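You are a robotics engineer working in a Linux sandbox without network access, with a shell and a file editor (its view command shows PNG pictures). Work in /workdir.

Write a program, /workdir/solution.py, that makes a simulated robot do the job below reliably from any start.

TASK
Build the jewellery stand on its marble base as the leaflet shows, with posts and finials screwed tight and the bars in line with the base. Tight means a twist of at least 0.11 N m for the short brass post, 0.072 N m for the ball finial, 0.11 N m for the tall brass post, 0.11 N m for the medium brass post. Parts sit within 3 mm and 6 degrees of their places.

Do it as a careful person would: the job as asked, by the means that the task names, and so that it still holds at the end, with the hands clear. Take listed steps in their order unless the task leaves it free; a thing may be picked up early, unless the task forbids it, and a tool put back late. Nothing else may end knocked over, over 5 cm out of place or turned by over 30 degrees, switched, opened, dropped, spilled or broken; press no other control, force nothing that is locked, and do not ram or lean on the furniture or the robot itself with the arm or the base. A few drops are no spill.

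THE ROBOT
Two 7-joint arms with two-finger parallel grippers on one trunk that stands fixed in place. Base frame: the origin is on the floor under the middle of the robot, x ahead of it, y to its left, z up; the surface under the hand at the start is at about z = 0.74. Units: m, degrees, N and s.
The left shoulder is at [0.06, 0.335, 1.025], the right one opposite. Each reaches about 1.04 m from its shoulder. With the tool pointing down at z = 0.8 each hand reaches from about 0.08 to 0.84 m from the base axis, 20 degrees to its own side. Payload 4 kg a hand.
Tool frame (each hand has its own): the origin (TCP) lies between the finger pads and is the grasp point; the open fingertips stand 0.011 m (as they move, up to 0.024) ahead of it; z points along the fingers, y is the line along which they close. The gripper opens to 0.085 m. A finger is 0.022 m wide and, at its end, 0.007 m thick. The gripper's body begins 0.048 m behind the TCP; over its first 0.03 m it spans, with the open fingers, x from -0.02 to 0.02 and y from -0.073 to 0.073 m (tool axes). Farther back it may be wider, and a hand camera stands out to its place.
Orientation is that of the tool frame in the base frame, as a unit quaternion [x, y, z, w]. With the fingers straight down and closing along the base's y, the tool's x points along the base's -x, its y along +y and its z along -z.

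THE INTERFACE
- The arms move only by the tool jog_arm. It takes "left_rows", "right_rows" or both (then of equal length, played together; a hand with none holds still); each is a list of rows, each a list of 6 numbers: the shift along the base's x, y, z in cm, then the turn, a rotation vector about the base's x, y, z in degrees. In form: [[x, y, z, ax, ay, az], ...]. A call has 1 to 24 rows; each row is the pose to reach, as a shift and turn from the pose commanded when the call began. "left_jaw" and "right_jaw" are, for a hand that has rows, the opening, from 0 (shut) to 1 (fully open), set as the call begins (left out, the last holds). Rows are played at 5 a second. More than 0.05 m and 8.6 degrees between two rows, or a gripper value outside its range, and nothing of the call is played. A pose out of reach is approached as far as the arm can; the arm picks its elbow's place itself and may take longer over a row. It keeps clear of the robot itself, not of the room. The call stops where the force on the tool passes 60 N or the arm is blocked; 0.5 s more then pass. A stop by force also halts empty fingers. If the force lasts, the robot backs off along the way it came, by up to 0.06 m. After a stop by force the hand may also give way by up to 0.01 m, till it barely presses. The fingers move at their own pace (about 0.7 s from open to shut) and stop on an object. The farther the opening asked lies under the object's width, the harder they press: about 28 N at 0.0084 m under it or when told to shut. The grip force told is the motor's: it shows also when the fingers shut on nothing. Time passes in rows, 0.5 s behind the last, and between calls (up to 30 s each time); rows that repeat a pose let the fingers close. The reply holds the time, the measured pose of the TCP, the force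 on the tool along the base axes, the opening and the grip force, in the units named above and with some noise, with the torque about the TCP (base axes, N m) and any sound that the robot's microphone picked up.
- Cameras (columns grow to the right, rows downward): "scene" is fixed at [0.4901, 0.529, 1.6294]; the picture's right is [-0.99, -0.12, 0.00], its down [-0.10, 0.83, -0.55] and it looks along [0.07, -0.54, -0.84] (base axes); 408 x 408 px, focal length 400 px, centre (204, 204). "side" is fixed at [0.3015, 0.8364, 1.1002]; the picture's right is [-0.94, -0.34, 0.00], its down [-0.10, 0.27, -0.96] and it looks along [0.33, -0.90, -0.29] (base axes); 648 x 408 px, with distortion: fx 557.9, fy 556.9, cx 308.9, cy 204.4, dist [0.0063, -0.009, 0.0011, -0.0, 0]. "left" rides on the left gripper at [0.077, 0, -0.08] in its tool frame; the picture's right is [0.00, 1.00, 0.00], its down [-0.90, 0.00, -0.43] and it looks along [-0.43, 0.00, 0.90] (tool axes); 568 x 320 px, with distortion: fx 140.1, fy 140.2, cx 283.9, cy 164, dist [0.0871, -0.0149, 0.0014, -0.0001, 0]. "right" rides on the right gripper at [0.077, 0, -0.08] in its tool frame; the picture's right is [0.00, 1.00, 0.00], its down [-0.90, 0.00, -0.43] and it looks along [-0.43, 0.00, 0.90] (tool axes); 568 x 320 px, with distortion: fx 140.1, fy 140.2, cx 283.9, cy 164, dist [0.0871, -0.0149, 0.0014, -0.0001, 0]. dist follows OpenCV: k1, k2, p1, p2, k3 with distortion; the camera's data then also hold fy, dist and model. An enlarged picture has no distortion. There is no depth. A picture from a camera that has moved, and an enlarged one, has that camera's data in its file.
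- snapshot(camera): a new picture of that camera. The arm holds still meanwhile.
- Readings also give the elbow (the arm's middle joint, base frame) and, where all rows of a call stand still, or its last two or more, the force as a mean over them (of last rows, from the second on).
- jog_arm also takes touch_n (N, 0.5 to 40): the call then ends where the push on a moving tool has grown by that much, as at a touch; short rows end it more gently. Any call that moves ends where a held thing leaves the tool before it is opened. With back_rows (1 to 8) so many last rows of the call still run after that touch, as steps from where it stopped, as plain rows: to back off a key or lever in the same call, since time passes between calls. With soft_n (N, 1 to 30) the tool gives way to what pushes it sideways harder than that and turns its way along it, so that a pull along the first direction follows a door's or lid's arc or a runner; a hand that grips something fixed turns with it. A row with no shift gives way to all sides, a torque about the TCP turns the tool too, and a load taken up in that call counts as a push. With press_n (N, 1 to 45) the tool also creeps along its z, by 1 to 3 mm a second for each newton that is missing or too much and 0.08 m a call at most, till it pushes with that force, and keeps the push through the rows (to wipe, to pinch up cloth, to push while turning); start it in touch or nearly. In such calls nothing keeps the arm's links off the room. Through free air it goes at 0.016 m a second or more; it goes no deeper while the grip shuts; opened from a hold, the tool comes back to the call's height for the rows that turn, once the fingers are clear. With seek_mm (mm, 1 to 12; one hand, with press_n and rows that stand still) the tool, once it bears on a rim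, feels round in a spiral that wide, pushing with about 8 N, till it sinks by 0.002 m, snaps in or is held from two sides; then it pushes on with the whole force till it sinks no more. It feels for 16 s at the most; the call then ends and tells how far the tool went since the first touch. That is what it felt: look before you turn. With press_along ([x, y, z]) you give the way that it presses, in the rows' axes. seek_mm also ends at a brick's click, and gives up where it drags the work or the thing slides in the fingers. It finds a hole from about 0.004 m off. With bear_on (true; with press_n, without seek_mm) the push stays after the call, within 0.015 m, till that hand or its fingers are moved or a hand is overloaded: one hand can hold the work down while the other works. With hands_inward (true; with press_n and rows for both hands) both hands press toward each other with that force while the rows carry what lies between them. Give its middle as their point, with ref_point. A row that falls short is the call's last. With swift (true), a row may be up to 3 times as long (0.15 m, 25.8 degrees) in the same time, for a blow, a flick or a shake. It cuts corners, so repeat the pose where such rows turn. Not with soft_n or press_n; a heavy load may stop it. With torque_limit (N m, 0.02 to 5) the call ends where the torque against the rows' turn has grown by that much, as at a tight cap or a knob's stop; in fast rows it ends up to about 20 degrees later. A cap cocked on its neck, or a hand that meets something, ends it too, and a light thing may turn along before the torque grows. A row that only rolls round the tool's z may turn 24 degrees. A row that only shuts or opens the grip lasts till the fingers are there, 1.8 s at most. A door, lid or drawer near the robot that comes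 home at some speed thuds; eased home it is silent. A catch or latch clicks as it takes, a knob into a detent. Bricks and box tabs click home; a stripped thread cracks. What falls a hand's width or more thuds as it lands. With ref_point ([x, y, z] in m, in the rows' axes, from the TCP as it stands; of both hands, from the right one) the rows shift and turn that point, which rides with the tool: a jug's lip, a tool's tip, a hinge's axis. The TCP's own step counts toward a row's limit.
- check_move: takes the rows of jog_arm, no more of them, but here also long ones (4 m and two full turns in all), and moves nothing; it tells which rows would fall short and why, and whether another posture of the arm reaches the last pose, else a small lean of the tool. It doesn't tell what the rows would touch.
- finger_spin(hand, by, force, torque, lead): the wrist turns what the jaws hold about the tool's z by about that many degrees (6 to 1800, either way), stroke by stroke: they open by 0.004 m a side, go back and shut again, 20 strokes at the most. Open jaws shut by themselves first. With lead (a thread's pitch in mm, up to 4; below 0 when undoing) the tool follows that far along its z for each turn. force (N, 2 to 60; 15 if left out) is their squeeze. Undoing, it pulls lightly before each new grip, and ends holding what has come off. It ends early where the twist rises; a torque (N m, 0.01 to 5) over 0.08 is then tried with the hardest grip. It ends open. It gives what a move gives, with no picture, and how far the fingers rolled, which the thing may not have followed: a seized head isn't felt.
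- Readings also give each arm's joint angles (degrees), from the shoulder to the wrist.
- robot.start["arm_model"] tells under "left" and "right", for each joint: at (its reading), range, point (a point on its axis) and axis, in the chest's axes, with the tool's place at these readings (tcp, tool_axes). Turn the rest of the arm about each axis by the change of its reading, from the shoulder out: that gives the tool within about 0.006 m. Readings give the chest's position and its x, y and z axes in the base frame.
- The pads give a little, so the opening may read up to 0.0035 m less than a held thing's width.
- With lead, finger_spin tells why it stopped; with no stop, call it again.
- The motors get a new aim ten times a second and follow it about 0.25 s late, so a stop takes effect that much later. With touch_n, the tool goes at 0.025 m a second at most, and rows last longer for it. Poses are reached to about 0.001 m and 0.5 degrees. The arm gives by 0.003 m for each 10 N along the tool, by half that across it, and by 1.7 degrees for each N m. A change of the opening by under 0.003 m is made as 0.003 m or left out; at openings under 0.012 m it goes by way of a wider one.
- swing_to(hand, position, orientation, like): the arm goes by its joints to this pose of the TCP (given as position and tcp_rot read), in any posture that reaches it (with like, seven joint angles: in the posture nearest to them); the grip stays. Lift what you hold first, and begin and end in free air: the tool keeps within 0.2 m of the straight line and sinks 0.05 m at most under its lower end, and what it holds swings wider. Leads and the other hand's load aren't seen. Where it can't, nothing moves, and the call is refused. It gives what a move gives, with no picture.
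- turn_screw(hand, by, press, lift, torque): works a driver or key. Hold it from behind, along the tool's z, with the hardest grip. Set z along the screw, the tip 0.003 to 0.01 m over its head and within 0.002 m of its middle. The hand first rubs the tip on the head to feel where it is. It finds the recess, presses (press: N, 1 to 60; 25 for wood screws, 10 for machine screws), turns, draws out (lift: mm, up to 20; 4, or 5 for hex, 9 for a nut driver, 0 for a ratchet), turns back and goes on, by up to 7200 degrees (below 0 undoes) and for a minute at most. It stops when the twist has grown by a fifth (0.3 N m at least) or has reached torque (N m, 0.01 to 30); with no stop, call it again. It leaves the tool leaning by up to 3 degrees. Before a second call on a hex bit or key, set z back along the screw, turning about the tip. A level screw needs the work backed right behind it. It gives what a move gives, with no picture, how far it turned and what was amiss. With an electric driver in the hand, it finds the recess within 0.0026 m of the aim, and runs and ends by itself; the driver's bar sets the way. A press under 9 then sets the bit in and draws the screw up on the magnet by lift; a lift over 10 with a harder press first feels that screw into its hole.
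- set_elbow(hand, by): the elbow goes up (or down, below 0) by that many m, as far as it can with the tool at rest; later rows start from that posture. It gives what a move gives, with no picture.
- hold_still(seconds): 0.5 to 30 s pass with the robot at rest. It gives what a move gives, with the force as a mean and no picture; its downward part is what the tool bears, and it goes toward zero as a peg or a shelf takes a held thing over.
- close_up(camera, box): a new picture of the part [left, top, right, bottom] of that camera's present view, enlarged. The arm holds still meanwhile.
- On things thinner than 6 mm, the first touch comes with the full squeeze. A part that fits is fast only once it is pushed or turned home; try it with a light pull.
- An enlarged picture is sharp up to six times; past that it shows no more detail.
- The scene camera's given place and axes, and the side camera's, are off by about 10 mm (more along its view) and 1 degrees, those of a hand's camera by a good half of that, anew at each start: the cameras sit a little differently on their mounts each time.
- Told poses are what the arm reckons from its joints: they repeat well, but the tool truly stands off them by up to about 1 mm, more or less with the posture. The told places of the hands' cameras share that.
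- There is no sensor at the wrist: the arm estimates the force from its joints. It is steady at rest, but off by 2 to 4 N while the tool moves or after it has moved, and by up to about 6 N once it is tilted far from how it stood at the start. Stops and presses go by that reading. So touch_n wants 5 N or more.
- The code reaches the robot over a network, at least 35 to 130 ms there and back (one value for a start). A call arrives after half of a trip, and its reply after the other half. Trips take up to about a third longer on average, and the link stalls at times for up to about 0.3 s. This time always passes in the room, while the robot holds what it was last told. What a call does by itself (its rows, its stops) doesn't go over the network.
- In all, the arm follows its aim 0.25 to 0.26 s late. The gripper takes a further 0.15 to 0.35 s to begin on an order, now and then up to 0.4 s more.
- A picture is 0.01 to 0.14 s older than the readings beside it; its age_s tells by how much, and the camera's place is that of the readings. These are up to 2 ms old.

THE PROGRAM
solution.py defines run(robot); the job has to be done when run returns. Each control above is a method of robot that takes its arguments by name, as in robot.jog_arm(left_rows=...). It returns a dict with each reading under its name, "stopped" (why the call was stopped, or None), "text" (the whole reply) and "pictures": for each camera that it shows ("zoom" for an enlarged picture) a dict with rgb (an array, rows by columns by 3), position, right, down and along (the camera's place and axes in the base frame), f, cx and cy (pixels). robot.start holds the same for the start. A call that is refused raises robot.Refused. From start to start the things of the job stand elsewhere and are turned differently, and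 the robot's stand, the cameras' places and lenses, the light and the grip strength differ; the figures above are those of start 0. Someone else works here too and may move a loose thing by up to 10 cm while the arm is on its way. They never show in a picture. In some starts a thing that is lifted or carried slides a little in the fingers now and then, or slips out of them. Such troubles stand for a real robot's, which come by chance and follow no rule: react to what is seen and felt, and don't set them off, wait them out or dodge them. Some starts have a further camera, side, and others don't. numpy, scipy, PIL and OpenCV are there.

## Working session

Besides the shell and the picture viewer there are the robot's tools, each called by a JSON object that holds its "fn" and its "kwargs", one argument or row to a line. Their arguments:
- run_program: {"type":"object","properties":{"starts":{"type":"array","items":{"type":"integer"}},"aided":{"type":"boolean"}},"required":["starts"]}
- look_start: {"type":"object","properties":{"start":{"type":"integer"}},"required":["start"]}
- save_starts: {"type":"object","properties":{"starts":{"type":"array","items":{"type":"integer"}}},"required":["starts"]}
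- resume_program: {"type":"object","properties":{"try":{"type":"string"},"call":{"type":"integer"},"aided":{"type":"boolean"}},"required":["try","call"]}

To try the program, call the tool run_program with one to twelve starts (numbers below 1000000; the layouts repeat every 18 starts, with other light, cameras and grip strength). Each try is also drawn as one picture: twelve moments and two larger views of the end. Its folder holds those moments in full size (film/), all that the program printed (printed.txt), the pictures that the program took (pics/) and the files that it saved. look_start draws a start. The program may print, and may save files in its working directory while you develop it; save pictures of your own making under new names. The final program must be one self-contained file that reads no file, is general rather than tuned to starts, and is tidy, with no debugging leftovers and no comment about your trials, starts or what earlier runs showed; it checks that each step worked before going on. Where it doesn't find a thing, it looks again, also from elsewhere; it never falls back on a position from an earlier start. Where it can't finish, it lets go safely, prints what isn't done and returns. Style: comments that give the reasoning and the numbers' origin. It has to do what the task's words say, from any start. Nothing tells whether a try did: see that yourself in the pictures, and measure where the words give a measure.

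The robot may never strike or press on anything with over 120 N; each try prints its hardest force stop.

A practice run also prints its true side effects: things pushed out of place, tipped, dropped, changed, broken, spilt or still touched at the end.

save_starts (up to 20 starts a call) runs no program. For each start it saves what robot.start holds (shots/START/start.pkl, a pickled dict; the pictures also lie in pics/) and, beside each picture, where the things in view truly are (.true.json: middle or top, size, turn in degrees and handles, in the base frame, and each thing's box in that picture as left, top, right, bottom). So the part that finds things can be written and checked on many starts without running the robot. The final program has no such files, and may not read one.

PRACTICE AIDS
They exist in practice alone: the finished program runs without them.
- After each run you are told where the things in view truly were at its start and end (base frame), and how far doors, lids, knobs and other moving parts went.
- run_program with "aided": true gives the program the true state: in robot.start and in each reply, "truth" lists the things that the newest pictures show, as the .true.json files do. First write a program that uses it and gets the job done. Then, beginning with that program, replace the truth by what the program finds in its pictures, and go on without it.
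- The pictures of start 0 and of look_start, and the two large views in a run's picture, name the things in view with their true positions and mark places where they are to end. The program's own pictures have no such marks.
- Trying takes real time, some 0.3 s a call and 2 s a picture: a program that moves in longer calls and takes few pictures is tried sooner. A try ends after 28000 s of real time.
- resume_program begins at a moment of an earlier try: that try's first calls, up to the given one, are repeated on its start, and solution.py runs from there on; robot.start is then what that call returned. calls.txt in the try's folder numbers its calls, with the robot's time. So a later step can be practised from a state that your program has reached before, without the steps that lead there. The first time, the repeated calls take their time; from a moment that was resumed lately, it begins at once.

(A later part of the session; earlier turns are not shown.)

View /workdir/tmp/a.png

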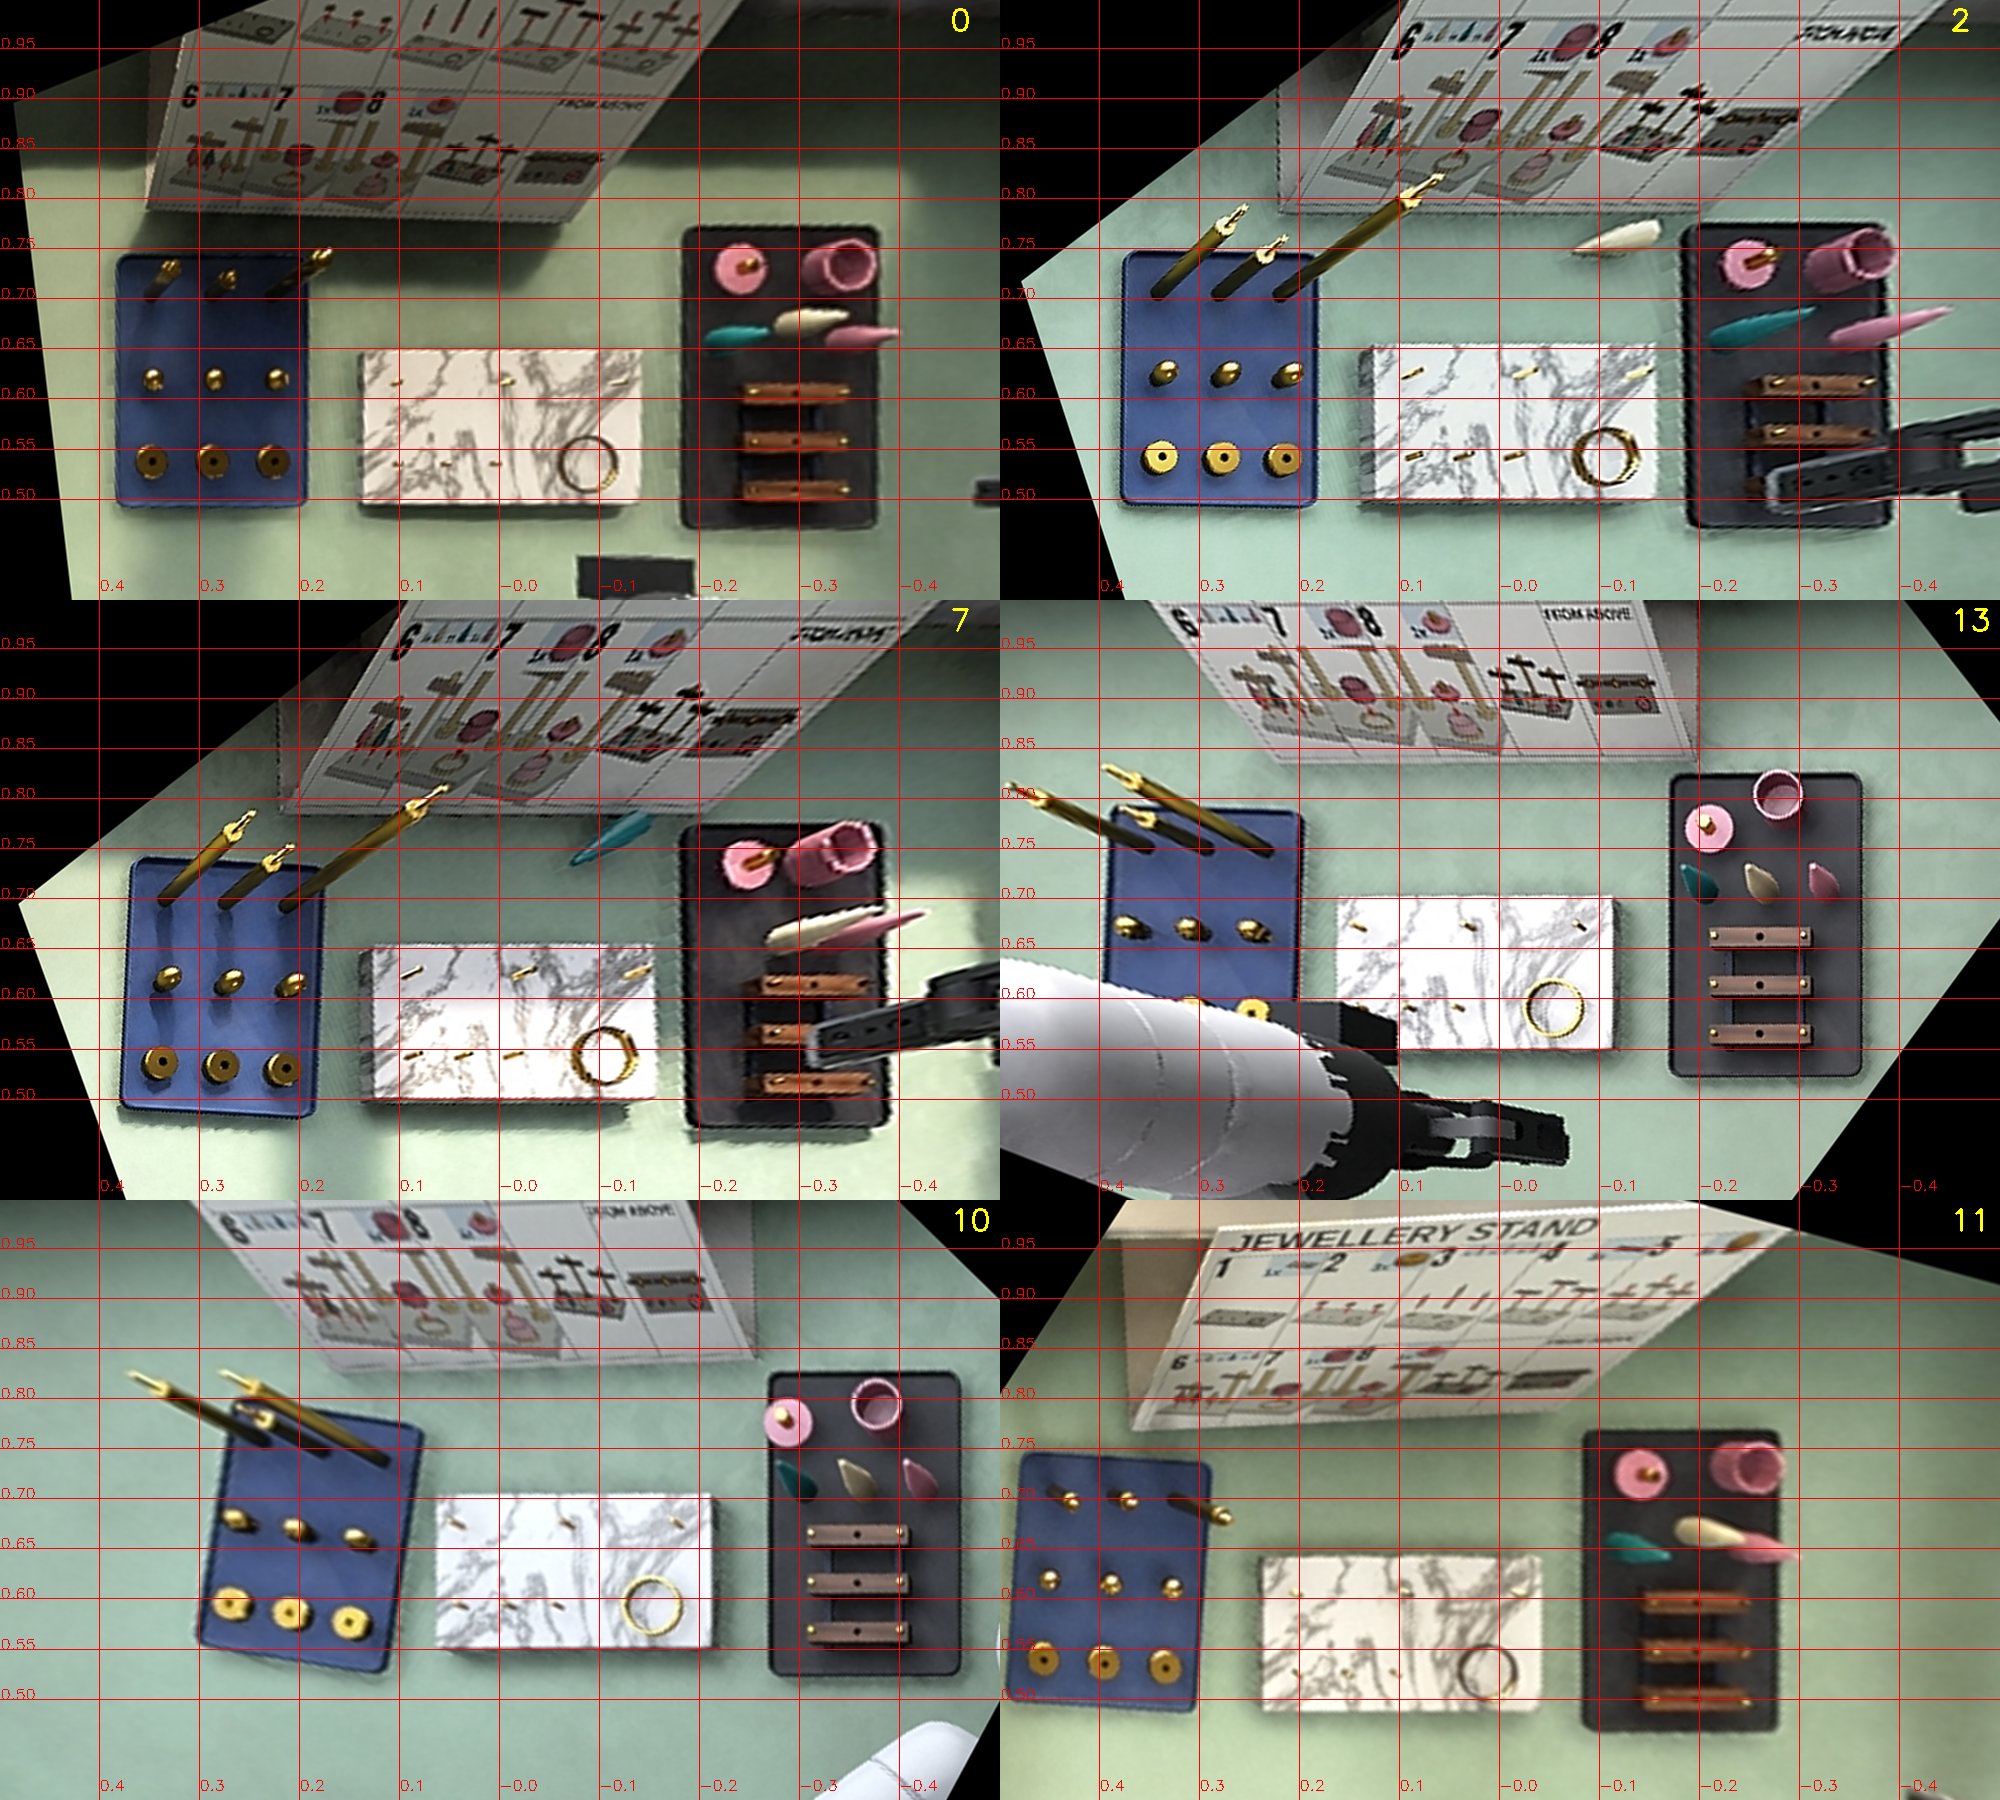

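```bash
cd /workdir && ls && ls dev tmp runs && cat dev/core0.py && cat dev/vis0.py
```

```text
dev
pics
runs
shots
solution.py
start0
tmp
dev:
core0.py
e1.py
e10.py
e11.py
e12.py
e2.py
e3.py
e4.py
e5.py
e6.py
e7.py
e8.py
e9.py
vis0.py

runs:
002_start0
003_start13
004_start0
005_start0
006_start0
007_start0
008_start0
009_start0
010_start0
011_start0
012_start0
013_start0
014_start0
015_start0
016_start0

tmp:
a.png
b.png
c1.py
c2.py
c3.py
c4.py
c5.py
c6.py
lst.py
m.py
mont.py
offL0.npy
r1.py
r2.py
r3.py
r4.py
scene_0.png
scene_1.png
side_0.png
side_1.png
side_2.png
import numpy as np, pickle, time
from scipy.spatial.transform import Rotation as Rot
DOWN = np.diag([-1.0, 1.0, -1.0])
def rz(d): return Rot.from_euler('z', d, degrees=True).as_matrix()
def ry(d): return Rot.from_euler('y', d, degrees=True).as_matrix()
def rx(d): return Rot.from_euler('x', d, degrees=True).as_matrix()
LOG=[]
class Arm:
    def __init__(s, robot, side):
        s.robot, s.side = robot, side
        s.take(robot.start)
    def take(s, r):
        s.r = r
        s.p = np.array(r[s.side+'_position']); s.R = Rot.from_quat(r[s.side+'_tcp_rot']).as_matrix()
        s.w = r[s.side+'_grip_width']; s.f=np.array(r[s.side+'_force'])
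        return r
    def jog(s, rows, jaw=None, **kw):
        a = {s.side+'_rows': [list(map(float,x)) for x in rows]}
        if jaw is not None: a[s.side+'_jaw'] = float(np.clip(jaw/0.085,0,1))
        t=time.time()
        r=s.take(s.robot.jog_arm(**a, **kw))
        s.dt=time.time()-t
        return r
    def move(s, p, R=None, jaw=None, step=0.04, **kw):
        R = s.R if R is None else R
        d = np.array(p)-s.p; w = Rot.from_matrix(R@s.R.T).as_rotvec(degrees=True)
        n = max(1,int(np.ceil(max(np.linalg.norm(d)/step, np.linalg.norm(w)/8))))
        if n>24:
            s.jog([np.r_[d*100,w]*(k+1)/n for k in range(24)], jaw, **kw)
            return s.move(p,R,jaw,step,**kw)
        return s.jog([np.r_[d*100,w]*(k+1)/n for k in range(n)], jaw, **kw)
    def say(s,tag=''):
        r=s.r
        print(tag,'t',r['t'],'p',s.p,'rot',Rot.from_matrix(s.R@DOWN.T).as_rotvec(degrees=True).round(1),'w',s.w,'ff',r[s.side+'_finger_force'],'F',s.f,'M',r[s.side+'_moment'],'j7',r[s.side+'_joint angles'][6],'stop',r['stopped'])
    def snap(s):
        r=s.robot.snapshot(camera=s.side); pic=r['pictures'][s.side]
        LOG.append(dict(pic=pic,p=s.p,R=s.R,w=s.w,side=s.side,truth=r.get('truth'))); s.pic=pic
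        return pic
    def zoom(s, point, k):
        Rc=np.array([[0,1,0],[-0.902,0,-0.431],[-0.431,0,0.902]])
        q=Rc@(s.R.T@(np.array(point)-s.p)-np.array([0.077,0,-0.08]))
        x=q[:2]/q[2]; r2=x@x; x=x*(1+0.0871*r2-0.0149*r2*r2)
        u,v=283.9+140.1*x[0],164+140.1*x[1]
        hw,hh=284/k,160/k
        u=np.clip(u,hw,568-hw); v=np.clip(v,hh,320-hh)
        t=time.time()
        r=s.robot.close_up(camera=s.side,box=[float(u-hw),float(v-hh),float(u+hw),float(v+hh)])
        pic=r['pictures']['zoom']
        LOG.append(dict(pic=pic,p=s.p,R=s.R,w=s.w,side=s.side,truth=r.get('truth')))
        s.dt=time.time()-t
        return pic
def dump():
    pickle.dump(LOG,open('log.pkl','wb'))
def fixed(robot,cam,point,k,p=None):
    p=p or robot.start['pictures'].get(cam) or robot.snapshot(camera=cam)['pictures'][cam]; Rc=np.array([p['right'],p['down'],p['along']])
    q=Rc@(np.array(point)-p['position']); u=p['cx']+p['f']*q[0]/q[2]; v=p['cy']+p['f']*q[1]/q[2]
    H,W=p['rgb'].shape[:2]; hw,hh=W/2/k,H/2/k
    u=np.clip(u,hw,W-hw); v=np.clip(v,hh,H-hh)
    r=robot.close_up(camera=cam,box=[float(u-hw),float(v-hh),float(u+hw),float(v+hh)])
    return r['pictures']['zoom']
def extra(r):
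    return ' | '.join(l for l in r['text'].split('\n') if not l.startswith(('left_','right_','chest','t:','left joints','right joints')))
def tru(r,name):
    return [(t['centre'],t['yaw'],t['tilt']) for t in r.get('truth',[]) if name in t['name']]
np.set_printoptions(precision=4,suppress=True,linewidth=200)
def tip(w): return 0.011+np.sqrt(0.05715**2-(w/2-0.0054)**2)-0.04347

def arms(robot):
    r=robot.hold_still(seconds=0.5); out=[]
    for side in ('left','right'):
        a=Arm.__new__(Arm); a.robot=robot; a.side=side; a.take(r); out.append(a)
    return out
def T(robot,*names,zmin=0.79):
    out={}
    for cam in ('side','scene'):
        r=robot.snapshot(camera=cam)
        for t in r.get('truth',[]):
            if any(n in t['name'] for n in names) and t['centre'][2]>zmin: out[tuple(t['centre'])]=(t['name'],t['centre'],t['yaw'],t['tilt'])
        if out: break
    print('    truth',list(out.values()))
def yawof(a): 
    return np.degrees(np.arctan2(-a.R[0,1],a.R[1,1]))
def near(phi,tilt): return rz(phi)@ry(-tilt)@DOWN
def far(phi,tilt): return rz(phi+180)@ry(tilt)@DOWN
def roll(a,deg,dz=0,rate=24,**kw):
    n=int(np.ceil(abs(deg)/rate))
    return a.jog([[0,0,dz*100*(k+1)/n,0,0,deg*(k+1)/n] for k in range(n)],**kw)
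import pickle, numpy as np, cv2
from scipy.spatial.transform import Rotation as Rot
from scipy.optimize import least_squares
np.set_printoptions(precision=4,suppress=True,linewidth=200)
class View:
    def __init__(s,pic,off=np.zeros(6)):
        s.pic=pic; s.rgb=pic['rgb']
        R=np.array([pic['right'],pic['down'],pic['along']],float).T
        u,_,vt=np.linalg.svd(R); s.R0=u@vt; s.p0=np.array(pic['position'],float)
        s.f=pic['f']; s.fy=pic.get('fy',s.f); s.c=np.array([pic['cx'],pic['cy']]); s.dist=pic.get('dist')
        s.set(off)
    def set(s,off):
        s.p=s.p0+s.R0@off[:3]; s.R=s.R0@Rot.from_rotvec(off[3:6]).as_matrix(); return s
    def proj(s,X):
        q=(np.asarray(X)-s.p)@s.R; x=q[...,:2]/q[...,2:]
        if s.dist is not None:
            k1,k2,p1,p2,k3=s.dist; r2=(x**2).sum(-1,keepdims=True); a,b=x[...,:1],x[...,1:]
            x=x*(1+k1*r2+k2*r2**2+k3*r2**3)+np.concatenate([2*p1*a*b+p2*(r2+2*a*a),p1*(r2+2*b*b)+2*p2*a*b],-1)
        return x*[s.f,s.fy]+s.c+PIX
    def ray(s,uv):
        x=(np.asarray(uv,float)-s.c-PIX)/[s.f,s.fy]
        assert s.dist is None
        return np.concatenate([x,np.ones_like(x[...,:1])],-1)@s.R.T
    def hit(s,uv,z):
        d=s.ray(uv); return s.p+d*((z-s.p[2])/d[...,2:])
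    def ortho(s,x0,y0,nx,ny,res,z):
        X,Y=np.meshgrid(x0+res*np.arange(nx),y0+res*np.arange(ny),indexing='ij')
        uv=s.proj(np.stack([X,Y,np.full_like(X,z)],-1)).astype(np.float32)
        im=cv2.remap(s.rgb,uv[...,0],uv[...,1],cv2.INTER_CUBIC)
        h,w=s.rgb.shape[:2]
        return im,(uv[...,0]>1)&(uv[...,0]<w-2)&(uv[...,1]>1)&(uv[...,1]<h-2)
PIX=-0.5
```

```bash
cd /workdir && cat tmp/c3.py && cat tmp/c4.py && cat tmp/c6.py && cat tmp/m.py
```

```text
import sys; sys.path.insert(0,'dev')
from vis0 import *
LOG=pickle.load(open('runs/004_start0/log.pkl','rb'))
idx=[1,2,4,5,6,7,8,9,10,11,12,14,20]
V=[View(LOG[i]['pic']) for i in idx]
x0,y0,res=0.50,-0.15,0.0004
nx,ny=500,750
off=np.zeros(6); z=0.76
def feats(z):
    O=[v.ortho(x0,y0,nx,ny,res,z) for v in V]
    G=[];M=[]
    for im,m in O:
        hsv=cv2.cvtColor(im,cv2.COLOR_RGB2HSV); g=np.log(im.astype(np.float32).mean(2)+10)
        ok=m&(hsv[...,1]<50)&(hsv[...,2]>80)&(im[...,1].astype(int)-im[...,0]<6)
        G.append(cv2.GaussianBlur(g,(0,0),1.5)-cv2.GaussianBlur(g,(0,0),6)); M.append(ok)
    return O,G,M
for it in range(3):
    O,G,M=feats(z)
    r=16; S=30 if it==0 else 5
    E=[cv2.erode(m.astype(np.uint8),np.ones((2*r+5,2*r+5),np.uint8),borderValue=0) for m in M]
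    obs=[]
    for a in (0,9):
        pts=cv2.goodFeaturesToTrack(G[a],60,0.05,15,mask=E[a],blockSize=15)
        for (c,rw) in pts[:,0].astype(int):
            T=G[a][rw-r:rw+r+1,c-r:c+r+1]
            for b in range(len(V)):
                if b==a or min(rw,c)<r+S or rw+r+S>=nx or c+r+S>=ny: continue
                sc=cv2.matchTemplate(G[b][rw-r-S:rw+r+S+1,c-r-S:c+r+S+1],T,cv2.TM_CCOEFF_NORMED)
                _,mx,_,(j,i)=cv2.minMaxLoc(sc)
                if mx<0.85 or min(i,j)==0 or max(i,j)==2*S or not E[b][rw+i-S,c+j-S]: continue
                di=0.5*(sc[i-1,j]-sc[i+1,j])/(sc[i-1,j]-2*mx+sc[i+1,j]); dj=0.5*(sc[i,j-1]-sc[i,j+1])/(sc[i,j-1]-2*mx+sc[i,j+1])
                Xa=[x0+rw*res,y0+c*res,z]; Xb=[x0+(rw+i+di-S)*res,y0+(c+j+dj-S)*res,z]
                obs.append((a,b,*V[a].proj(Xa),*V[b].proj(Xb)))
    obs=np.array(obs)
    def fun(x):
        A=np.zeros((len(obs),3));B=A.copy()
        for k,v in enumerate(V):
            v.set(x[:6])
            m=obs[:,0]==k; A[m]=v.hit(obs[m,2:4],x[6])
            m=obs[:,1]==k; B[m]=v.hit(obs[m,4:6],x[6])
        return (A-B)[:,:2].ravel()*1000
    sol=least_squares(fun,np.r_[off,z],loss='soft_l1',f_scale=0.3,x_scale=0.001)
    off,z=sol.x[:6],sol.x[6]; e=fun(sol.x).reshape(-1,2)
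    print(len(obs),off[:3]*1000,np.degrees(off[3:]),z,np.median(np.abs(e)))
for b in range(len(V)):
    m=(obs[:,1]==b)&(obs[:,0]==0)
    if m.any(): print(idx[b],m.sum(),np.median(e[m],0),e[m].std(0))
O,G,M=feats(z)
cv2.imwrite('tmp/a.png',np.vstack([np.hstack([O[k][0] for k in ks]) for ks in ((0,9),(11,6))])[:,:,::-1])
np.save('tmp/offL0.npy',off)
import sys; sys.path.insert(0,'dev')
from vis0 import *
LOG=pickle.load(open('runs/005_start0/log.pkl','rb'))
for i,e in enumerate(LOG): print(i,e['side'],e['pic']['f'],end=' | ')
off=np.load('tmp/offL0.npy')
def lathe(*prof,n=32):
    a=np.arange(n)*2*np.pi/n
    return np.vstack([np.c_[r*np.cos(a),r*np.sin(a),np.full(n,z)] for r,z in prof])/1000
def box(x,y,z0,z1): return np.array([[a,b,c] for a in(-x,x) for b in (-y,y) for c in (z0,z1)])/1000
def outline(v,pieces,R,t,step=3):
    W=[p@R.T+t for p in pieces]; U=[v.proj(w).astype(np.float32) for w in W]
    H=[cv2.convexHull(u,returnPoints=False)[:,0] for u in U]
    P=[];N=[]
    for k,(w,u,h) in enumerate(zip(W,U,H)):
        c=u[h].mean(0)
        for a,b in zip(h,np.roll(h,-1)):
            d=u[b]-u[a]; L=np.hypot(*d)
            if L<1e-3: continue
            n=np.array([d[1],-d[0]])/L; n*=np.sign(n@(u[a]-c))
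            m=max(1,int(L/step))
            for s in (np.arange(m)+.5)/m:
                X=w[a]+s*(w[b]-w[a]); q=v.proj(X)+n*0.7
                if all(j==k or cv2.pointPolygonTest(U[j][H[j]],(float(q[0]),float(q[1])),False)<0 for j in range(len(W))):
                    P.append((X-t)@R);N.append(n)
    return np.array(P),np.array(N)
def fit(v,pieces,t,R=np.eye(3),free=(0,1),S=(20,10,5,3,3)):
    t=np.array(t,float); im=cv2.GaussianBlur(v.rgb.astype(np.float32),(0,0),0.8); im=np.log(im+15); im=np.dstack([im-im.mean(2,keepdims=True),0.3*im.mean(2)])
    for s in S:
        P,N=outline(v,pieces,R,t); uv=v.proj(P@R.T+t); k=np.arange(-s,s+.1,.5)
        q=(uv[:,None]+N[:,None]*k[None,:,None]).astype(np.float32)
        c=cv2.remap(im,q[...,0],q[...,1],cv2.INTER_LINEAR,borderMode=cv2.BORDER_REPLICATE)
        g=np.linalg.norm(c[:,2:]-c[:,:-2],axis=2); d=k[1:-1][g.argmax(1)]; tgt=uv+N*d[:,None]
        def f(x):
            tt=t.copy(); tt[list(free)]=x
            return ((v.proj(P@R.T+tt)-tgt)*N).sum(1)
        t[list(free)]=least_squares(f,t[list(free)],loss='cauchy',f_scale=max(1,s/4),x_scale=0.001).x
    return t
def show(v,pieces,t,R=np.eye(3),size=440):
    P,N=outline(v,pieces,R,t,step=5); uv=v.proj(P@R.T+t)
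    lo,hi=uv.min(0),uv.max(0); c=(lo+hi)/2; k=size/((hi-lo).max()*1.2)
    M=np.array([[k,0,size/2-k*c[0]],[0,k,size/2-k*c[1]]])
    im=cv2.warpAffine(v.rgb,M,(size,size),flags=cv2.INTER_CUBIC)
    for p in uv: cv2.circle(im,tuple(np.round(M@np.r_[p,1]).astype(int)),1,(0,255,0) ,-1)
    return im[:,:,::-1]
ball=[(11*np.sin(a),13-11*np.cos(a)) for a in np.linspace(0.5,np.pi,14)]
def post(h): return [lathe((8,0),(8,h-1),(7,h)),lathe((3,h),(3,h+20),(2,h+21))]
S=dict(collar=[lathe((15,0),(15,8.5),(13.5,10))],finial=[lathe((7.5,0),(7.5,5)),lathe(*ball)],short=post(60),tall=post(130),
 stud=[lathe((3,0),(3,16),(2,17))],peg=[lathe((3,0),(3,13),(2,14))],ring=[lathe((28.5,0),(28.5,7))],
 cone=[lathe((13,0),(13,18),(3.5,55),(2,56))],pot=[lathe((23.5,0),(23.5,26))],lid=[lathe((19,0),(19,6)),lathe((23.5,6),(23.5,10)),lathe((7,10),(7,25),(6,26))],
 bar=[box(9,49,0,14),lathe((3,14),(3,19),(2,20))+[0,0.043,0],lathe((3,14),(3,19),(2,20))-[0,0.043,0]])
if __name__=='__main__':
  out=[]
  for i,name,t in ((17,'collar',[.537,.29,.745]),(18,'finial',[.617,.29,.745]),(19,'short',[.702,.29,.745]),(20,'tall',[.702,.23,.745]),
    (22,'peg',[.533,.023,.7605]),(22,'stud',[.613,.011,.7605]),(24,'ring',[.533,-.07,.7605])):
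    v=View(LOG[i]['pic'],off); t2=fit(v,S[name],t); print(name,t2); out.append(show(v,S[name],t2))
  for i,name,t in ((33,'cone',[.654,-.21,.745]),(33,'lid',[.725,-.225,.745]),(33,'pot',[.725,-.315,.745]),(34,'bar',[.555,-.27,.751]),(31,'lid',[.725,-.225,.745])):
    v=View(LOG[i]['pic']); t2=fit(v,S[name],t,free=(1,2) if i==31 else (0,2),S=(40,30,20,10,5,3)); print(name,t2); out.append(show(v,S[name],t2))
  cv2.imwrite('tmp/a.png',np.vstack([np.hstack(out[k:k+4]) for k in (0,4,8)]))
import sys; sys.path.insert(0,'dev'); sys.path.insert(0,'tmp')
from c4 import *
print()
def brass(rgb):
    c=cv2.GaussianBlur(rgb.astype(np.float32),(0,0),0.7); r,g,b=c[...,0],c[...,1],c[...,2]
    return np.clip(((np.minimum(r,g*1.25)-b)/(r+12)-0.2)/0.3,0,1)
def edges(v,pieces,t,R,im,s):
    P,N=outline(v,pieces,R,t); uv=v.proj(P@R.T+t); k=np.arange(-s-3,s+3.1,.5)
    q=(uv[:,None]+N[:,None]*k[None,:,None]).astype(np.float32)
    c=cv2.remap(im,q[...,0],q[...,1],cv2.INTER_LINEAR,borderMode=cv2.BORDER_REPLICATE)
    w=np.r_[np.arange(1,7),0,-np.arange(6,0,-1)]/21
    g=np.array([np.correlate(x,w,'valid') for x in c]); d=k[6:-6][g.argmax(1)]; ok=g.max(1)>0.4
    return P[ok],N[ok],(uv+N*d[:,None])[ok]
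def fit2(v,pieces,t,R=np.eye(3),free=(0,1),S=(20,10,5,3,3)):
    t=np.array(t,float); im=brass(v.rgb)
    for s in S:
        P,N,tgt=edges(v,pieces,t,R,im,s)
        def f(x):
            tt=t.copy(); tt[list(free)]=x
            return ((v.proj(P@R.T+tt)-tgt)*N).sum(1)
        t[list(free)]=least_squares(f,t[list(free)],loss='cauchy',f_scale=max(1,s/4),x_scale=0.001).x
    return t,(P@R.T,N,tgt)
LOG=pickle.load(open('runs/004_start0/log.pkl','rb'))
L2=pickle.load(open('runs/005_start0/log.pkl','rb'))
S['collar']=[lathe((16,0),(16,8.5),(14.5,10))]; S['finial']=[lathe((8,0),(8,5)),lathe(*ball)]; S['medium']=post(95)
items=[('stud',[.613,-.097]),('stud',[.613,.01]),('stud',[.613,.118]),('peg',[.535,.022]),('peg',[.535,.07]),('peg',[.535,.117]),('ring',[.534,-.070])]
OBS=[]
for k,(name,t) in enumerate(items):
    t=np.r_[t,.7607]; res=[]
    for i in (1,2,4,5,6,7,8,9,10,11,12,14):
        v=View(LOG[i]['pic'],off); uv=v.proj(t)
        if not(30<uv[0]<538 and 25<uv[1]<295): continue
        tt,ob=fit2(v,S[name],t,S=(8,5,3,2,2)); res.append(tt[:2]*1000); OBS.append((v,k,ob))
    res=np.array(res); print(name,np.median(res,0),res.std(0),len(res))
for e,name,t in ((LOG[22],'collar',[.537,.29,.745]),(LOG[23],'finial',[.617,.29,.745]),(LOG[24],'short',[.702,.29,.745]),(LOG[20],'collar',[.537,.29,.745]),(LOG[20],'collar',[.537,.23,.745]),(LOG[20],'collar',[.537,.35,.745]),(LOG[20],'finial',[.617,.29,.745]),(LOG[20],'short',[.702,.29,.745]),(LOG[20],'medium',[.702,.35,.745]),(L2[18],'finial',[.617,.29,.745]),(L2[19],'short',[.702,.29,.745]),(L2[20],'tall',[.702,.23,.745])):
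    v=View(e['pic'],off); tt,ob=fit2(v,S[name],t,S=(12,8,5,3,2,2)); print(name,(tt-t)*1000,(fit2(v,S[name],t,free=(0,1,2),S=(12,8,5,3,2,2))[0]-t)*1000); OBS.append((v,np.array(t),ob))
for nk in (0,3):
  def f(x):
    out=[]
    for v,k,(P,N,tgt) in OBS:
        v.set(x[:6]); f0,c0=v.f,v.c.copy(); z=f0/140
        if nk: v.f=v.fy=f0*(1+x[21]); v.c=c0+x[22:24]*1000*z
        t=k if isinstance(k,np.ndarray) else np.r_[x[7+2*k:9+2*k],x[6]]
        out.append(((v.proj(P+t)-tgt)*N).sum(1)/z/np.sqrt(len(P)/30)); v.f=v.fy=f0; v.c=c0
    return np.concatenate(out)
  x0=np.r_[off,.76,np.ravel([t for _,t in items]),np.zeros(nk)]
  s=least_squares(f,x0,loss='soft_l1',f_scale=.3,x_scale=.001); print(s.cost,s.x[:3]*1000,np.degrees(s.x[3:6]),s.x[6:]*1000)
import sys, cv2, numpy as np
# usage: m.py out cols scale files...
out,cols,scale=sys.argv[1],int(sys.argv[2]),float(sys.argv[3])
ims=[]
for f in sys.argv[4:]:
    im=cv2.imread(f)
    im=cv2.resize(im,None,fx=scale,fy=scale,interpolation=cv2.INTER_CUBIC if scale>1 else cv2.INTER_AREA)
    cv2.putText(im,f.split('/')[-1][:-4],(3,12),0,0.45,(0,0,255),1)
    ims.append(im)
h=max(i.shape[0] for i in ims); w=max(i.shape[1] for i in ims)
rows=(len(ims)+cols-1)//cols
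M=np.zeros((rows*h,cols*w,3),np.uint8)
for k,im in enumerate(ims):
    M[k//cols*h:k//cols*h+im.shape[0],k%cols*w:k%cols*w+im.shape[1]]=im
cv2.imwrite(out,M)
```

View /workdir/start0/pics/000_scene.png

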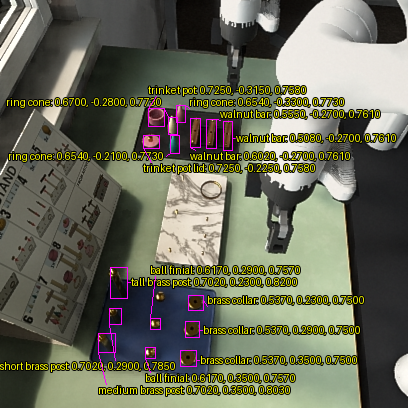

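View /workdir/start0/pics/000_left.png

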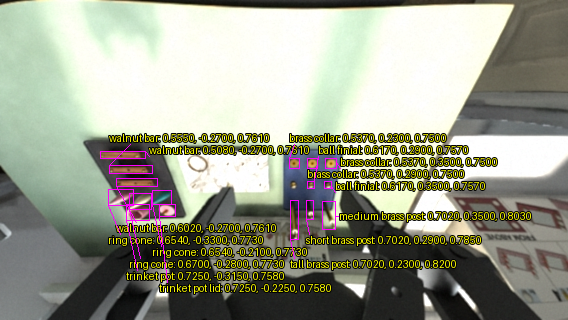

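```bash
cd /workdir && cat dev/e6.py | head -120; cat tmp/r2.py; ls shots/0 shots/0/pics; python3 -c "
import json
d=json.load(open('shots/0/pics/000_scene.true.json')) if __import__('os').path.exists('shots/0/pics/000_scene.true.json') else None
print(json.dumps(d)[:1500])
"
```

```text
def screw(robot,A,s,z,name,y0,stroke,n,wopen):
    for i in range(n):
        A.jog([[0]*6],jaw=0.0); 
        roll(A,-stroke,-stroke/360*0.001); A.say('turned'); z-=stroke/360*0.001
        A.jog([[0]*6],jaw=wopen); T(robot,name)
        if i<n-1:
            roll(A,stroke-8); A.move([*s,z],rz(y0)@DOWN); A.say('back')
def run(robot):
    L,R=arms(robot)
    S=[np.array([0.6126,0.0106+d]) for d in (0.1076,0,-0.1076)]
    L.move([*S[0],0.95],rz(150)@DOWN); L.move([0.65,0.3,0.96],rz(80)@DOWN);L.move([0.65,0.35,0.96],near(0,15),jaw=0.032)
    c=np.array([0.7023,0.351]); z=0.745+0.095-0.012
    L.move([*c,0.92],near(0,15)); L.move([*c,z],near(0,15),step=0.02); L.jog([[0]*6],jaw=0.0); L.say('medium')
    L.move([*c,0.92],near(0,15)); L.move([0.55,0.33,0.92],near(0,15)); L.move([0.53,0.05,0.92],near(-15,15)); L.move([*S[2],0.90],near(-15,15)); T(robot,'medium')
    L.move([*S[2],z+0.025+0.012],near(-15,15)); L.say('over'); L.zoom([*S[2],0.78],5)
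    L.move([*S[2],z+0.023],near(-15,15),touch_n=6); L.say('down'); T(robot,'medium')
    if L.p[2]>z+0.030:
        L.jog([[0]*6]*3,press_n=10,seek_mm=5,press_along=[0,0,-1]); L.say('seek'); print(extra(L.r))
    L.jog([[0]*6],jaw=0.032); T(robot,'medium'); L.move([*S[2],0.96],near(-15,15)); L.move([0.55,0.1,0.98],near(0,0)); L.move([0.5,0.35,1.0],near(60,0))
    s=np.array([0.6128,-0.0968]); z=0.773+0.095-0.026+tip(0.016)
    R.move([*s,0.96],rz(0)@DOWN,jaw=0.026); R.move([*s,z],rz(0)@DOWN,step=0.02)
    screw(robot,R,s,z,'medium',0,300,4,0.026)
    R.move([*s,0.96]); R.move([0.45,-0.35,1.0],rz(-200)@DOWN); R.move([0.45,-0.35,1.0],rz(-90)@DOWN)
    c=np.array([0.7023,0.231]); z=0.745+0.13-0.026+tip(0.016)
    L.move([*c,0.96],rz(90)@DOWN,jaw=0.03); L.move([*c,z],rz(90)@DOWN,step=0.02); L.jog([[0]*6],jaw=0.0); L.say('tall')
    L.move([*c,0.94]); L.move([0.68,0.05,0.94],rz(200)@DOWN); L.move([*S[1],0.93],rz(310)@DOWN); L.move([*S[1],z+0.025+0.012]); L.zoom([*S[1],0.78],5)
    L.move([*S[1],z+0.023],touch_n=6); L.say('down'); T(robot,'tall')
    if L.p[2]>z+0.030:
        L.jog([[0]*6]*3,press_n=10,seek_mm=5); L.say('seek'); print(extra(L.r))
    screw(robot,L,S[1],L.p[2],'tall',310,300,4,0.026)
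    L.move([*S[1],0.99]); L.move([0.5,0.35,1.0],rz(90)@DOWN)
    Y=rz(-90)@DOWN; z=0.7525+tip(0.018)
    for x,s,h in ((0.602,[0.6123,0.1172],0.06),(0.555,[0.6126,0.0106],0.13),(0.508,[0.6128,-0.0968],0.095)):
        b=np.array([x,-0.27])
        R.move([*b,0.9],Y,jaw=0.03); R.move([*b,z],Y,step=0.02); R.jog([[0]*6],jaw=0.005); R.say('bar')
        zs=z-0.751+0.77+h
        R.move([*b,zs+0.05],Y); R.move([0.53,s[1],zs+0.04],Y); R.move([*s,zs+0.035],Y); R.move([*s,zs+0.025],Y); R.say('over'); T(robot,'bar')
        R.move([*s,zs-0.002],Y,touch_n=6); R.say('down')
        if R.p[2]>zs+0.008:
            R.jog([[0]*6]*3,press_n=10,seek_mm=5); R.say('seek')
        R.jog([[0]*6],jaw=0.03); R.move([*s,zs+0.04],Y); R.move([0.53,s[1],zs+0.05],Y); R.move([0.53,-0.27,zs+0.05],Y); T(robot,'bar')
    R.move([0.45,-0.35,1.0],Y)
    print('CHECKPOINT',robot.hold_still(seconds=0.5)['t'])
    c=np.array([0.6173,0.291]); z=0.745+0.007+tip(0.022)
    L.move([*c,0.9],rz(90)@DOWN,jaw=0.036); L.move([*c,z],rz(90)@DOWN,step=0.02); L.jog([[0]*6],jaw=0.01); L.say('finial')
    L.move([*c,0.98])
    for s,h in ((S[0],0.06),(S[1],0.13)):
        zs=z-0.745+0.784+h
        L.move([*s,0.98],rz(90)@DOWN); L.move([*s,zs+0.011]); L.zoom(L.p-[0,0,0.02],5)
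        L.move([*s,zs-0.002],touch_n=6); L.say(f'down {zs}'); T(robot,'finial')
        L.move([*s,zs+0.02],touch_n=6); L.say('up'); T(robot,'finial')
        if L.r['stopped']: break
        L.move([*s,0.98])
    dump()
import pickle, numpy as np
from scipy.spatial.transform import Rotation as Rot
np.set_printoptions(precision=4,suppress=True,linewidth=200)
s=pickle.load(open('shots/0/start.pkl','rb'))
def fk(m,q):
    R=np.eye(3); t=np.zeros(3); P=[];A=[]
    for a,p,d in zip(m['axis'],m['point'],np.array(q)-m['at']):
        a=np.array(a);a/=np.linalg.norm(a);p=np.array(p)
        P.append(R@p+t);A.append(R@a)
        r=Rot.from_rotvec(a*d,degrees=True).as_matrix()
        t=t+R@(p-r@p); R=R@r
    return R@m['tcp']+t, R@np.array(m['tool_axes']).T, np.array(P),np.array(A)
for side in ('left','right'):
    m=s['arm_model'][side]
    p,R,P,A=fk(m,np.zeros(7)); print(side,p,'\n',R,'\n',P,'\n',A)
    for e in (2,5,10,15,20,25,30,40,50):
        p,R,P,A=fk(m,[0,0,0,e,0,0,0]); print(e,np.linalg.norm(P[5]-P[1]),np.linalg.norm(p-P[5]))
shots/0:
pics
start.pkl

shots/0/pics:
000_left.json
000_left.png
000_left.true.json
000_right.json
000_right.png
000_right.true.json
000_scene.json
000_scene.png
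000_scene.true.json
000_side.json
000_side.png
000_side.true.json
{"time_s": 0.0, "things": [{"name": "brass collar", "centre": [0.537, 0.35, 0.75], "size": [0.032, 0.03, 0.01], "yaw": -90.0, "tilt": 0, "foot_top_z": [0.745, 0.755], "box": [180, 350, 196, 366]}, {"name": "walnut bar", "centre": [0.508, -0.27, 0.761], "size": [0.098, 0.018, 0.02], "yaw": -90.0, "tilt": 0, "foot_top_z": [0.751, 0.771], "box": [223, 121, 232, 150]}, {"name": "brass collar", "centre": [0.537, 0.29, 0.75], "size": [0.032, 0.03, 0.01], "yaw": -90.0, "tilt": 0, "foot_top_z": [0.745, 0.755], "box": [185, 321, 199, 337]}, {"name": "walnut bar", "centre": [0.555, -0.27, 0.761], "size": [0.098, 0.018, 0.02], "yaw": -90.0, "tilt": 0, "foot_top_z": [0.751, 0.771], "box": [206, 119, 216, 148]}, {"name": "brass collar", "centre": [0.537, 0.23, 0.75], "size": [0.032, 0.03, 0.01], "yaw": -90.0, "tilt": 0, "foot_top_z": [0.745, 0.755], "box": [188, 295, 203, 310]}, {"name": "walnut bar", "centre": [0.602, -0.27, 0.761], "size": [0.098, 0.018, 0.02], "yaw": -90.0, "tilt": 0, "foot_top_z": [0.751, 0.771], "box": [190, 118, 200, 147]}, {"name": "ring cone", "centre": [0.654, -0.33, 0.773], "size": [0.026, 0.026, 0.056], "yaw": -90.0, "tilt": 0, "foot_top_z": [0.745, 0.801], "box": [176, 105, 185, 122]}, {"name": "ring cone", "centre": [0.654, -0.21, 0.773], "size": [0.026, 0.026, 0.056], "yaw": -90.0, "tilt": 0, "foot_top_z": [0.745, 0.801], "box": [170, 135, 179, 153]}, {"name": "ring cone", "centre": [0.67, -0.28, 0.773], "size": [0.026, 0.026, 0.056], "yaw": -68.0, "tilt": 0
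```

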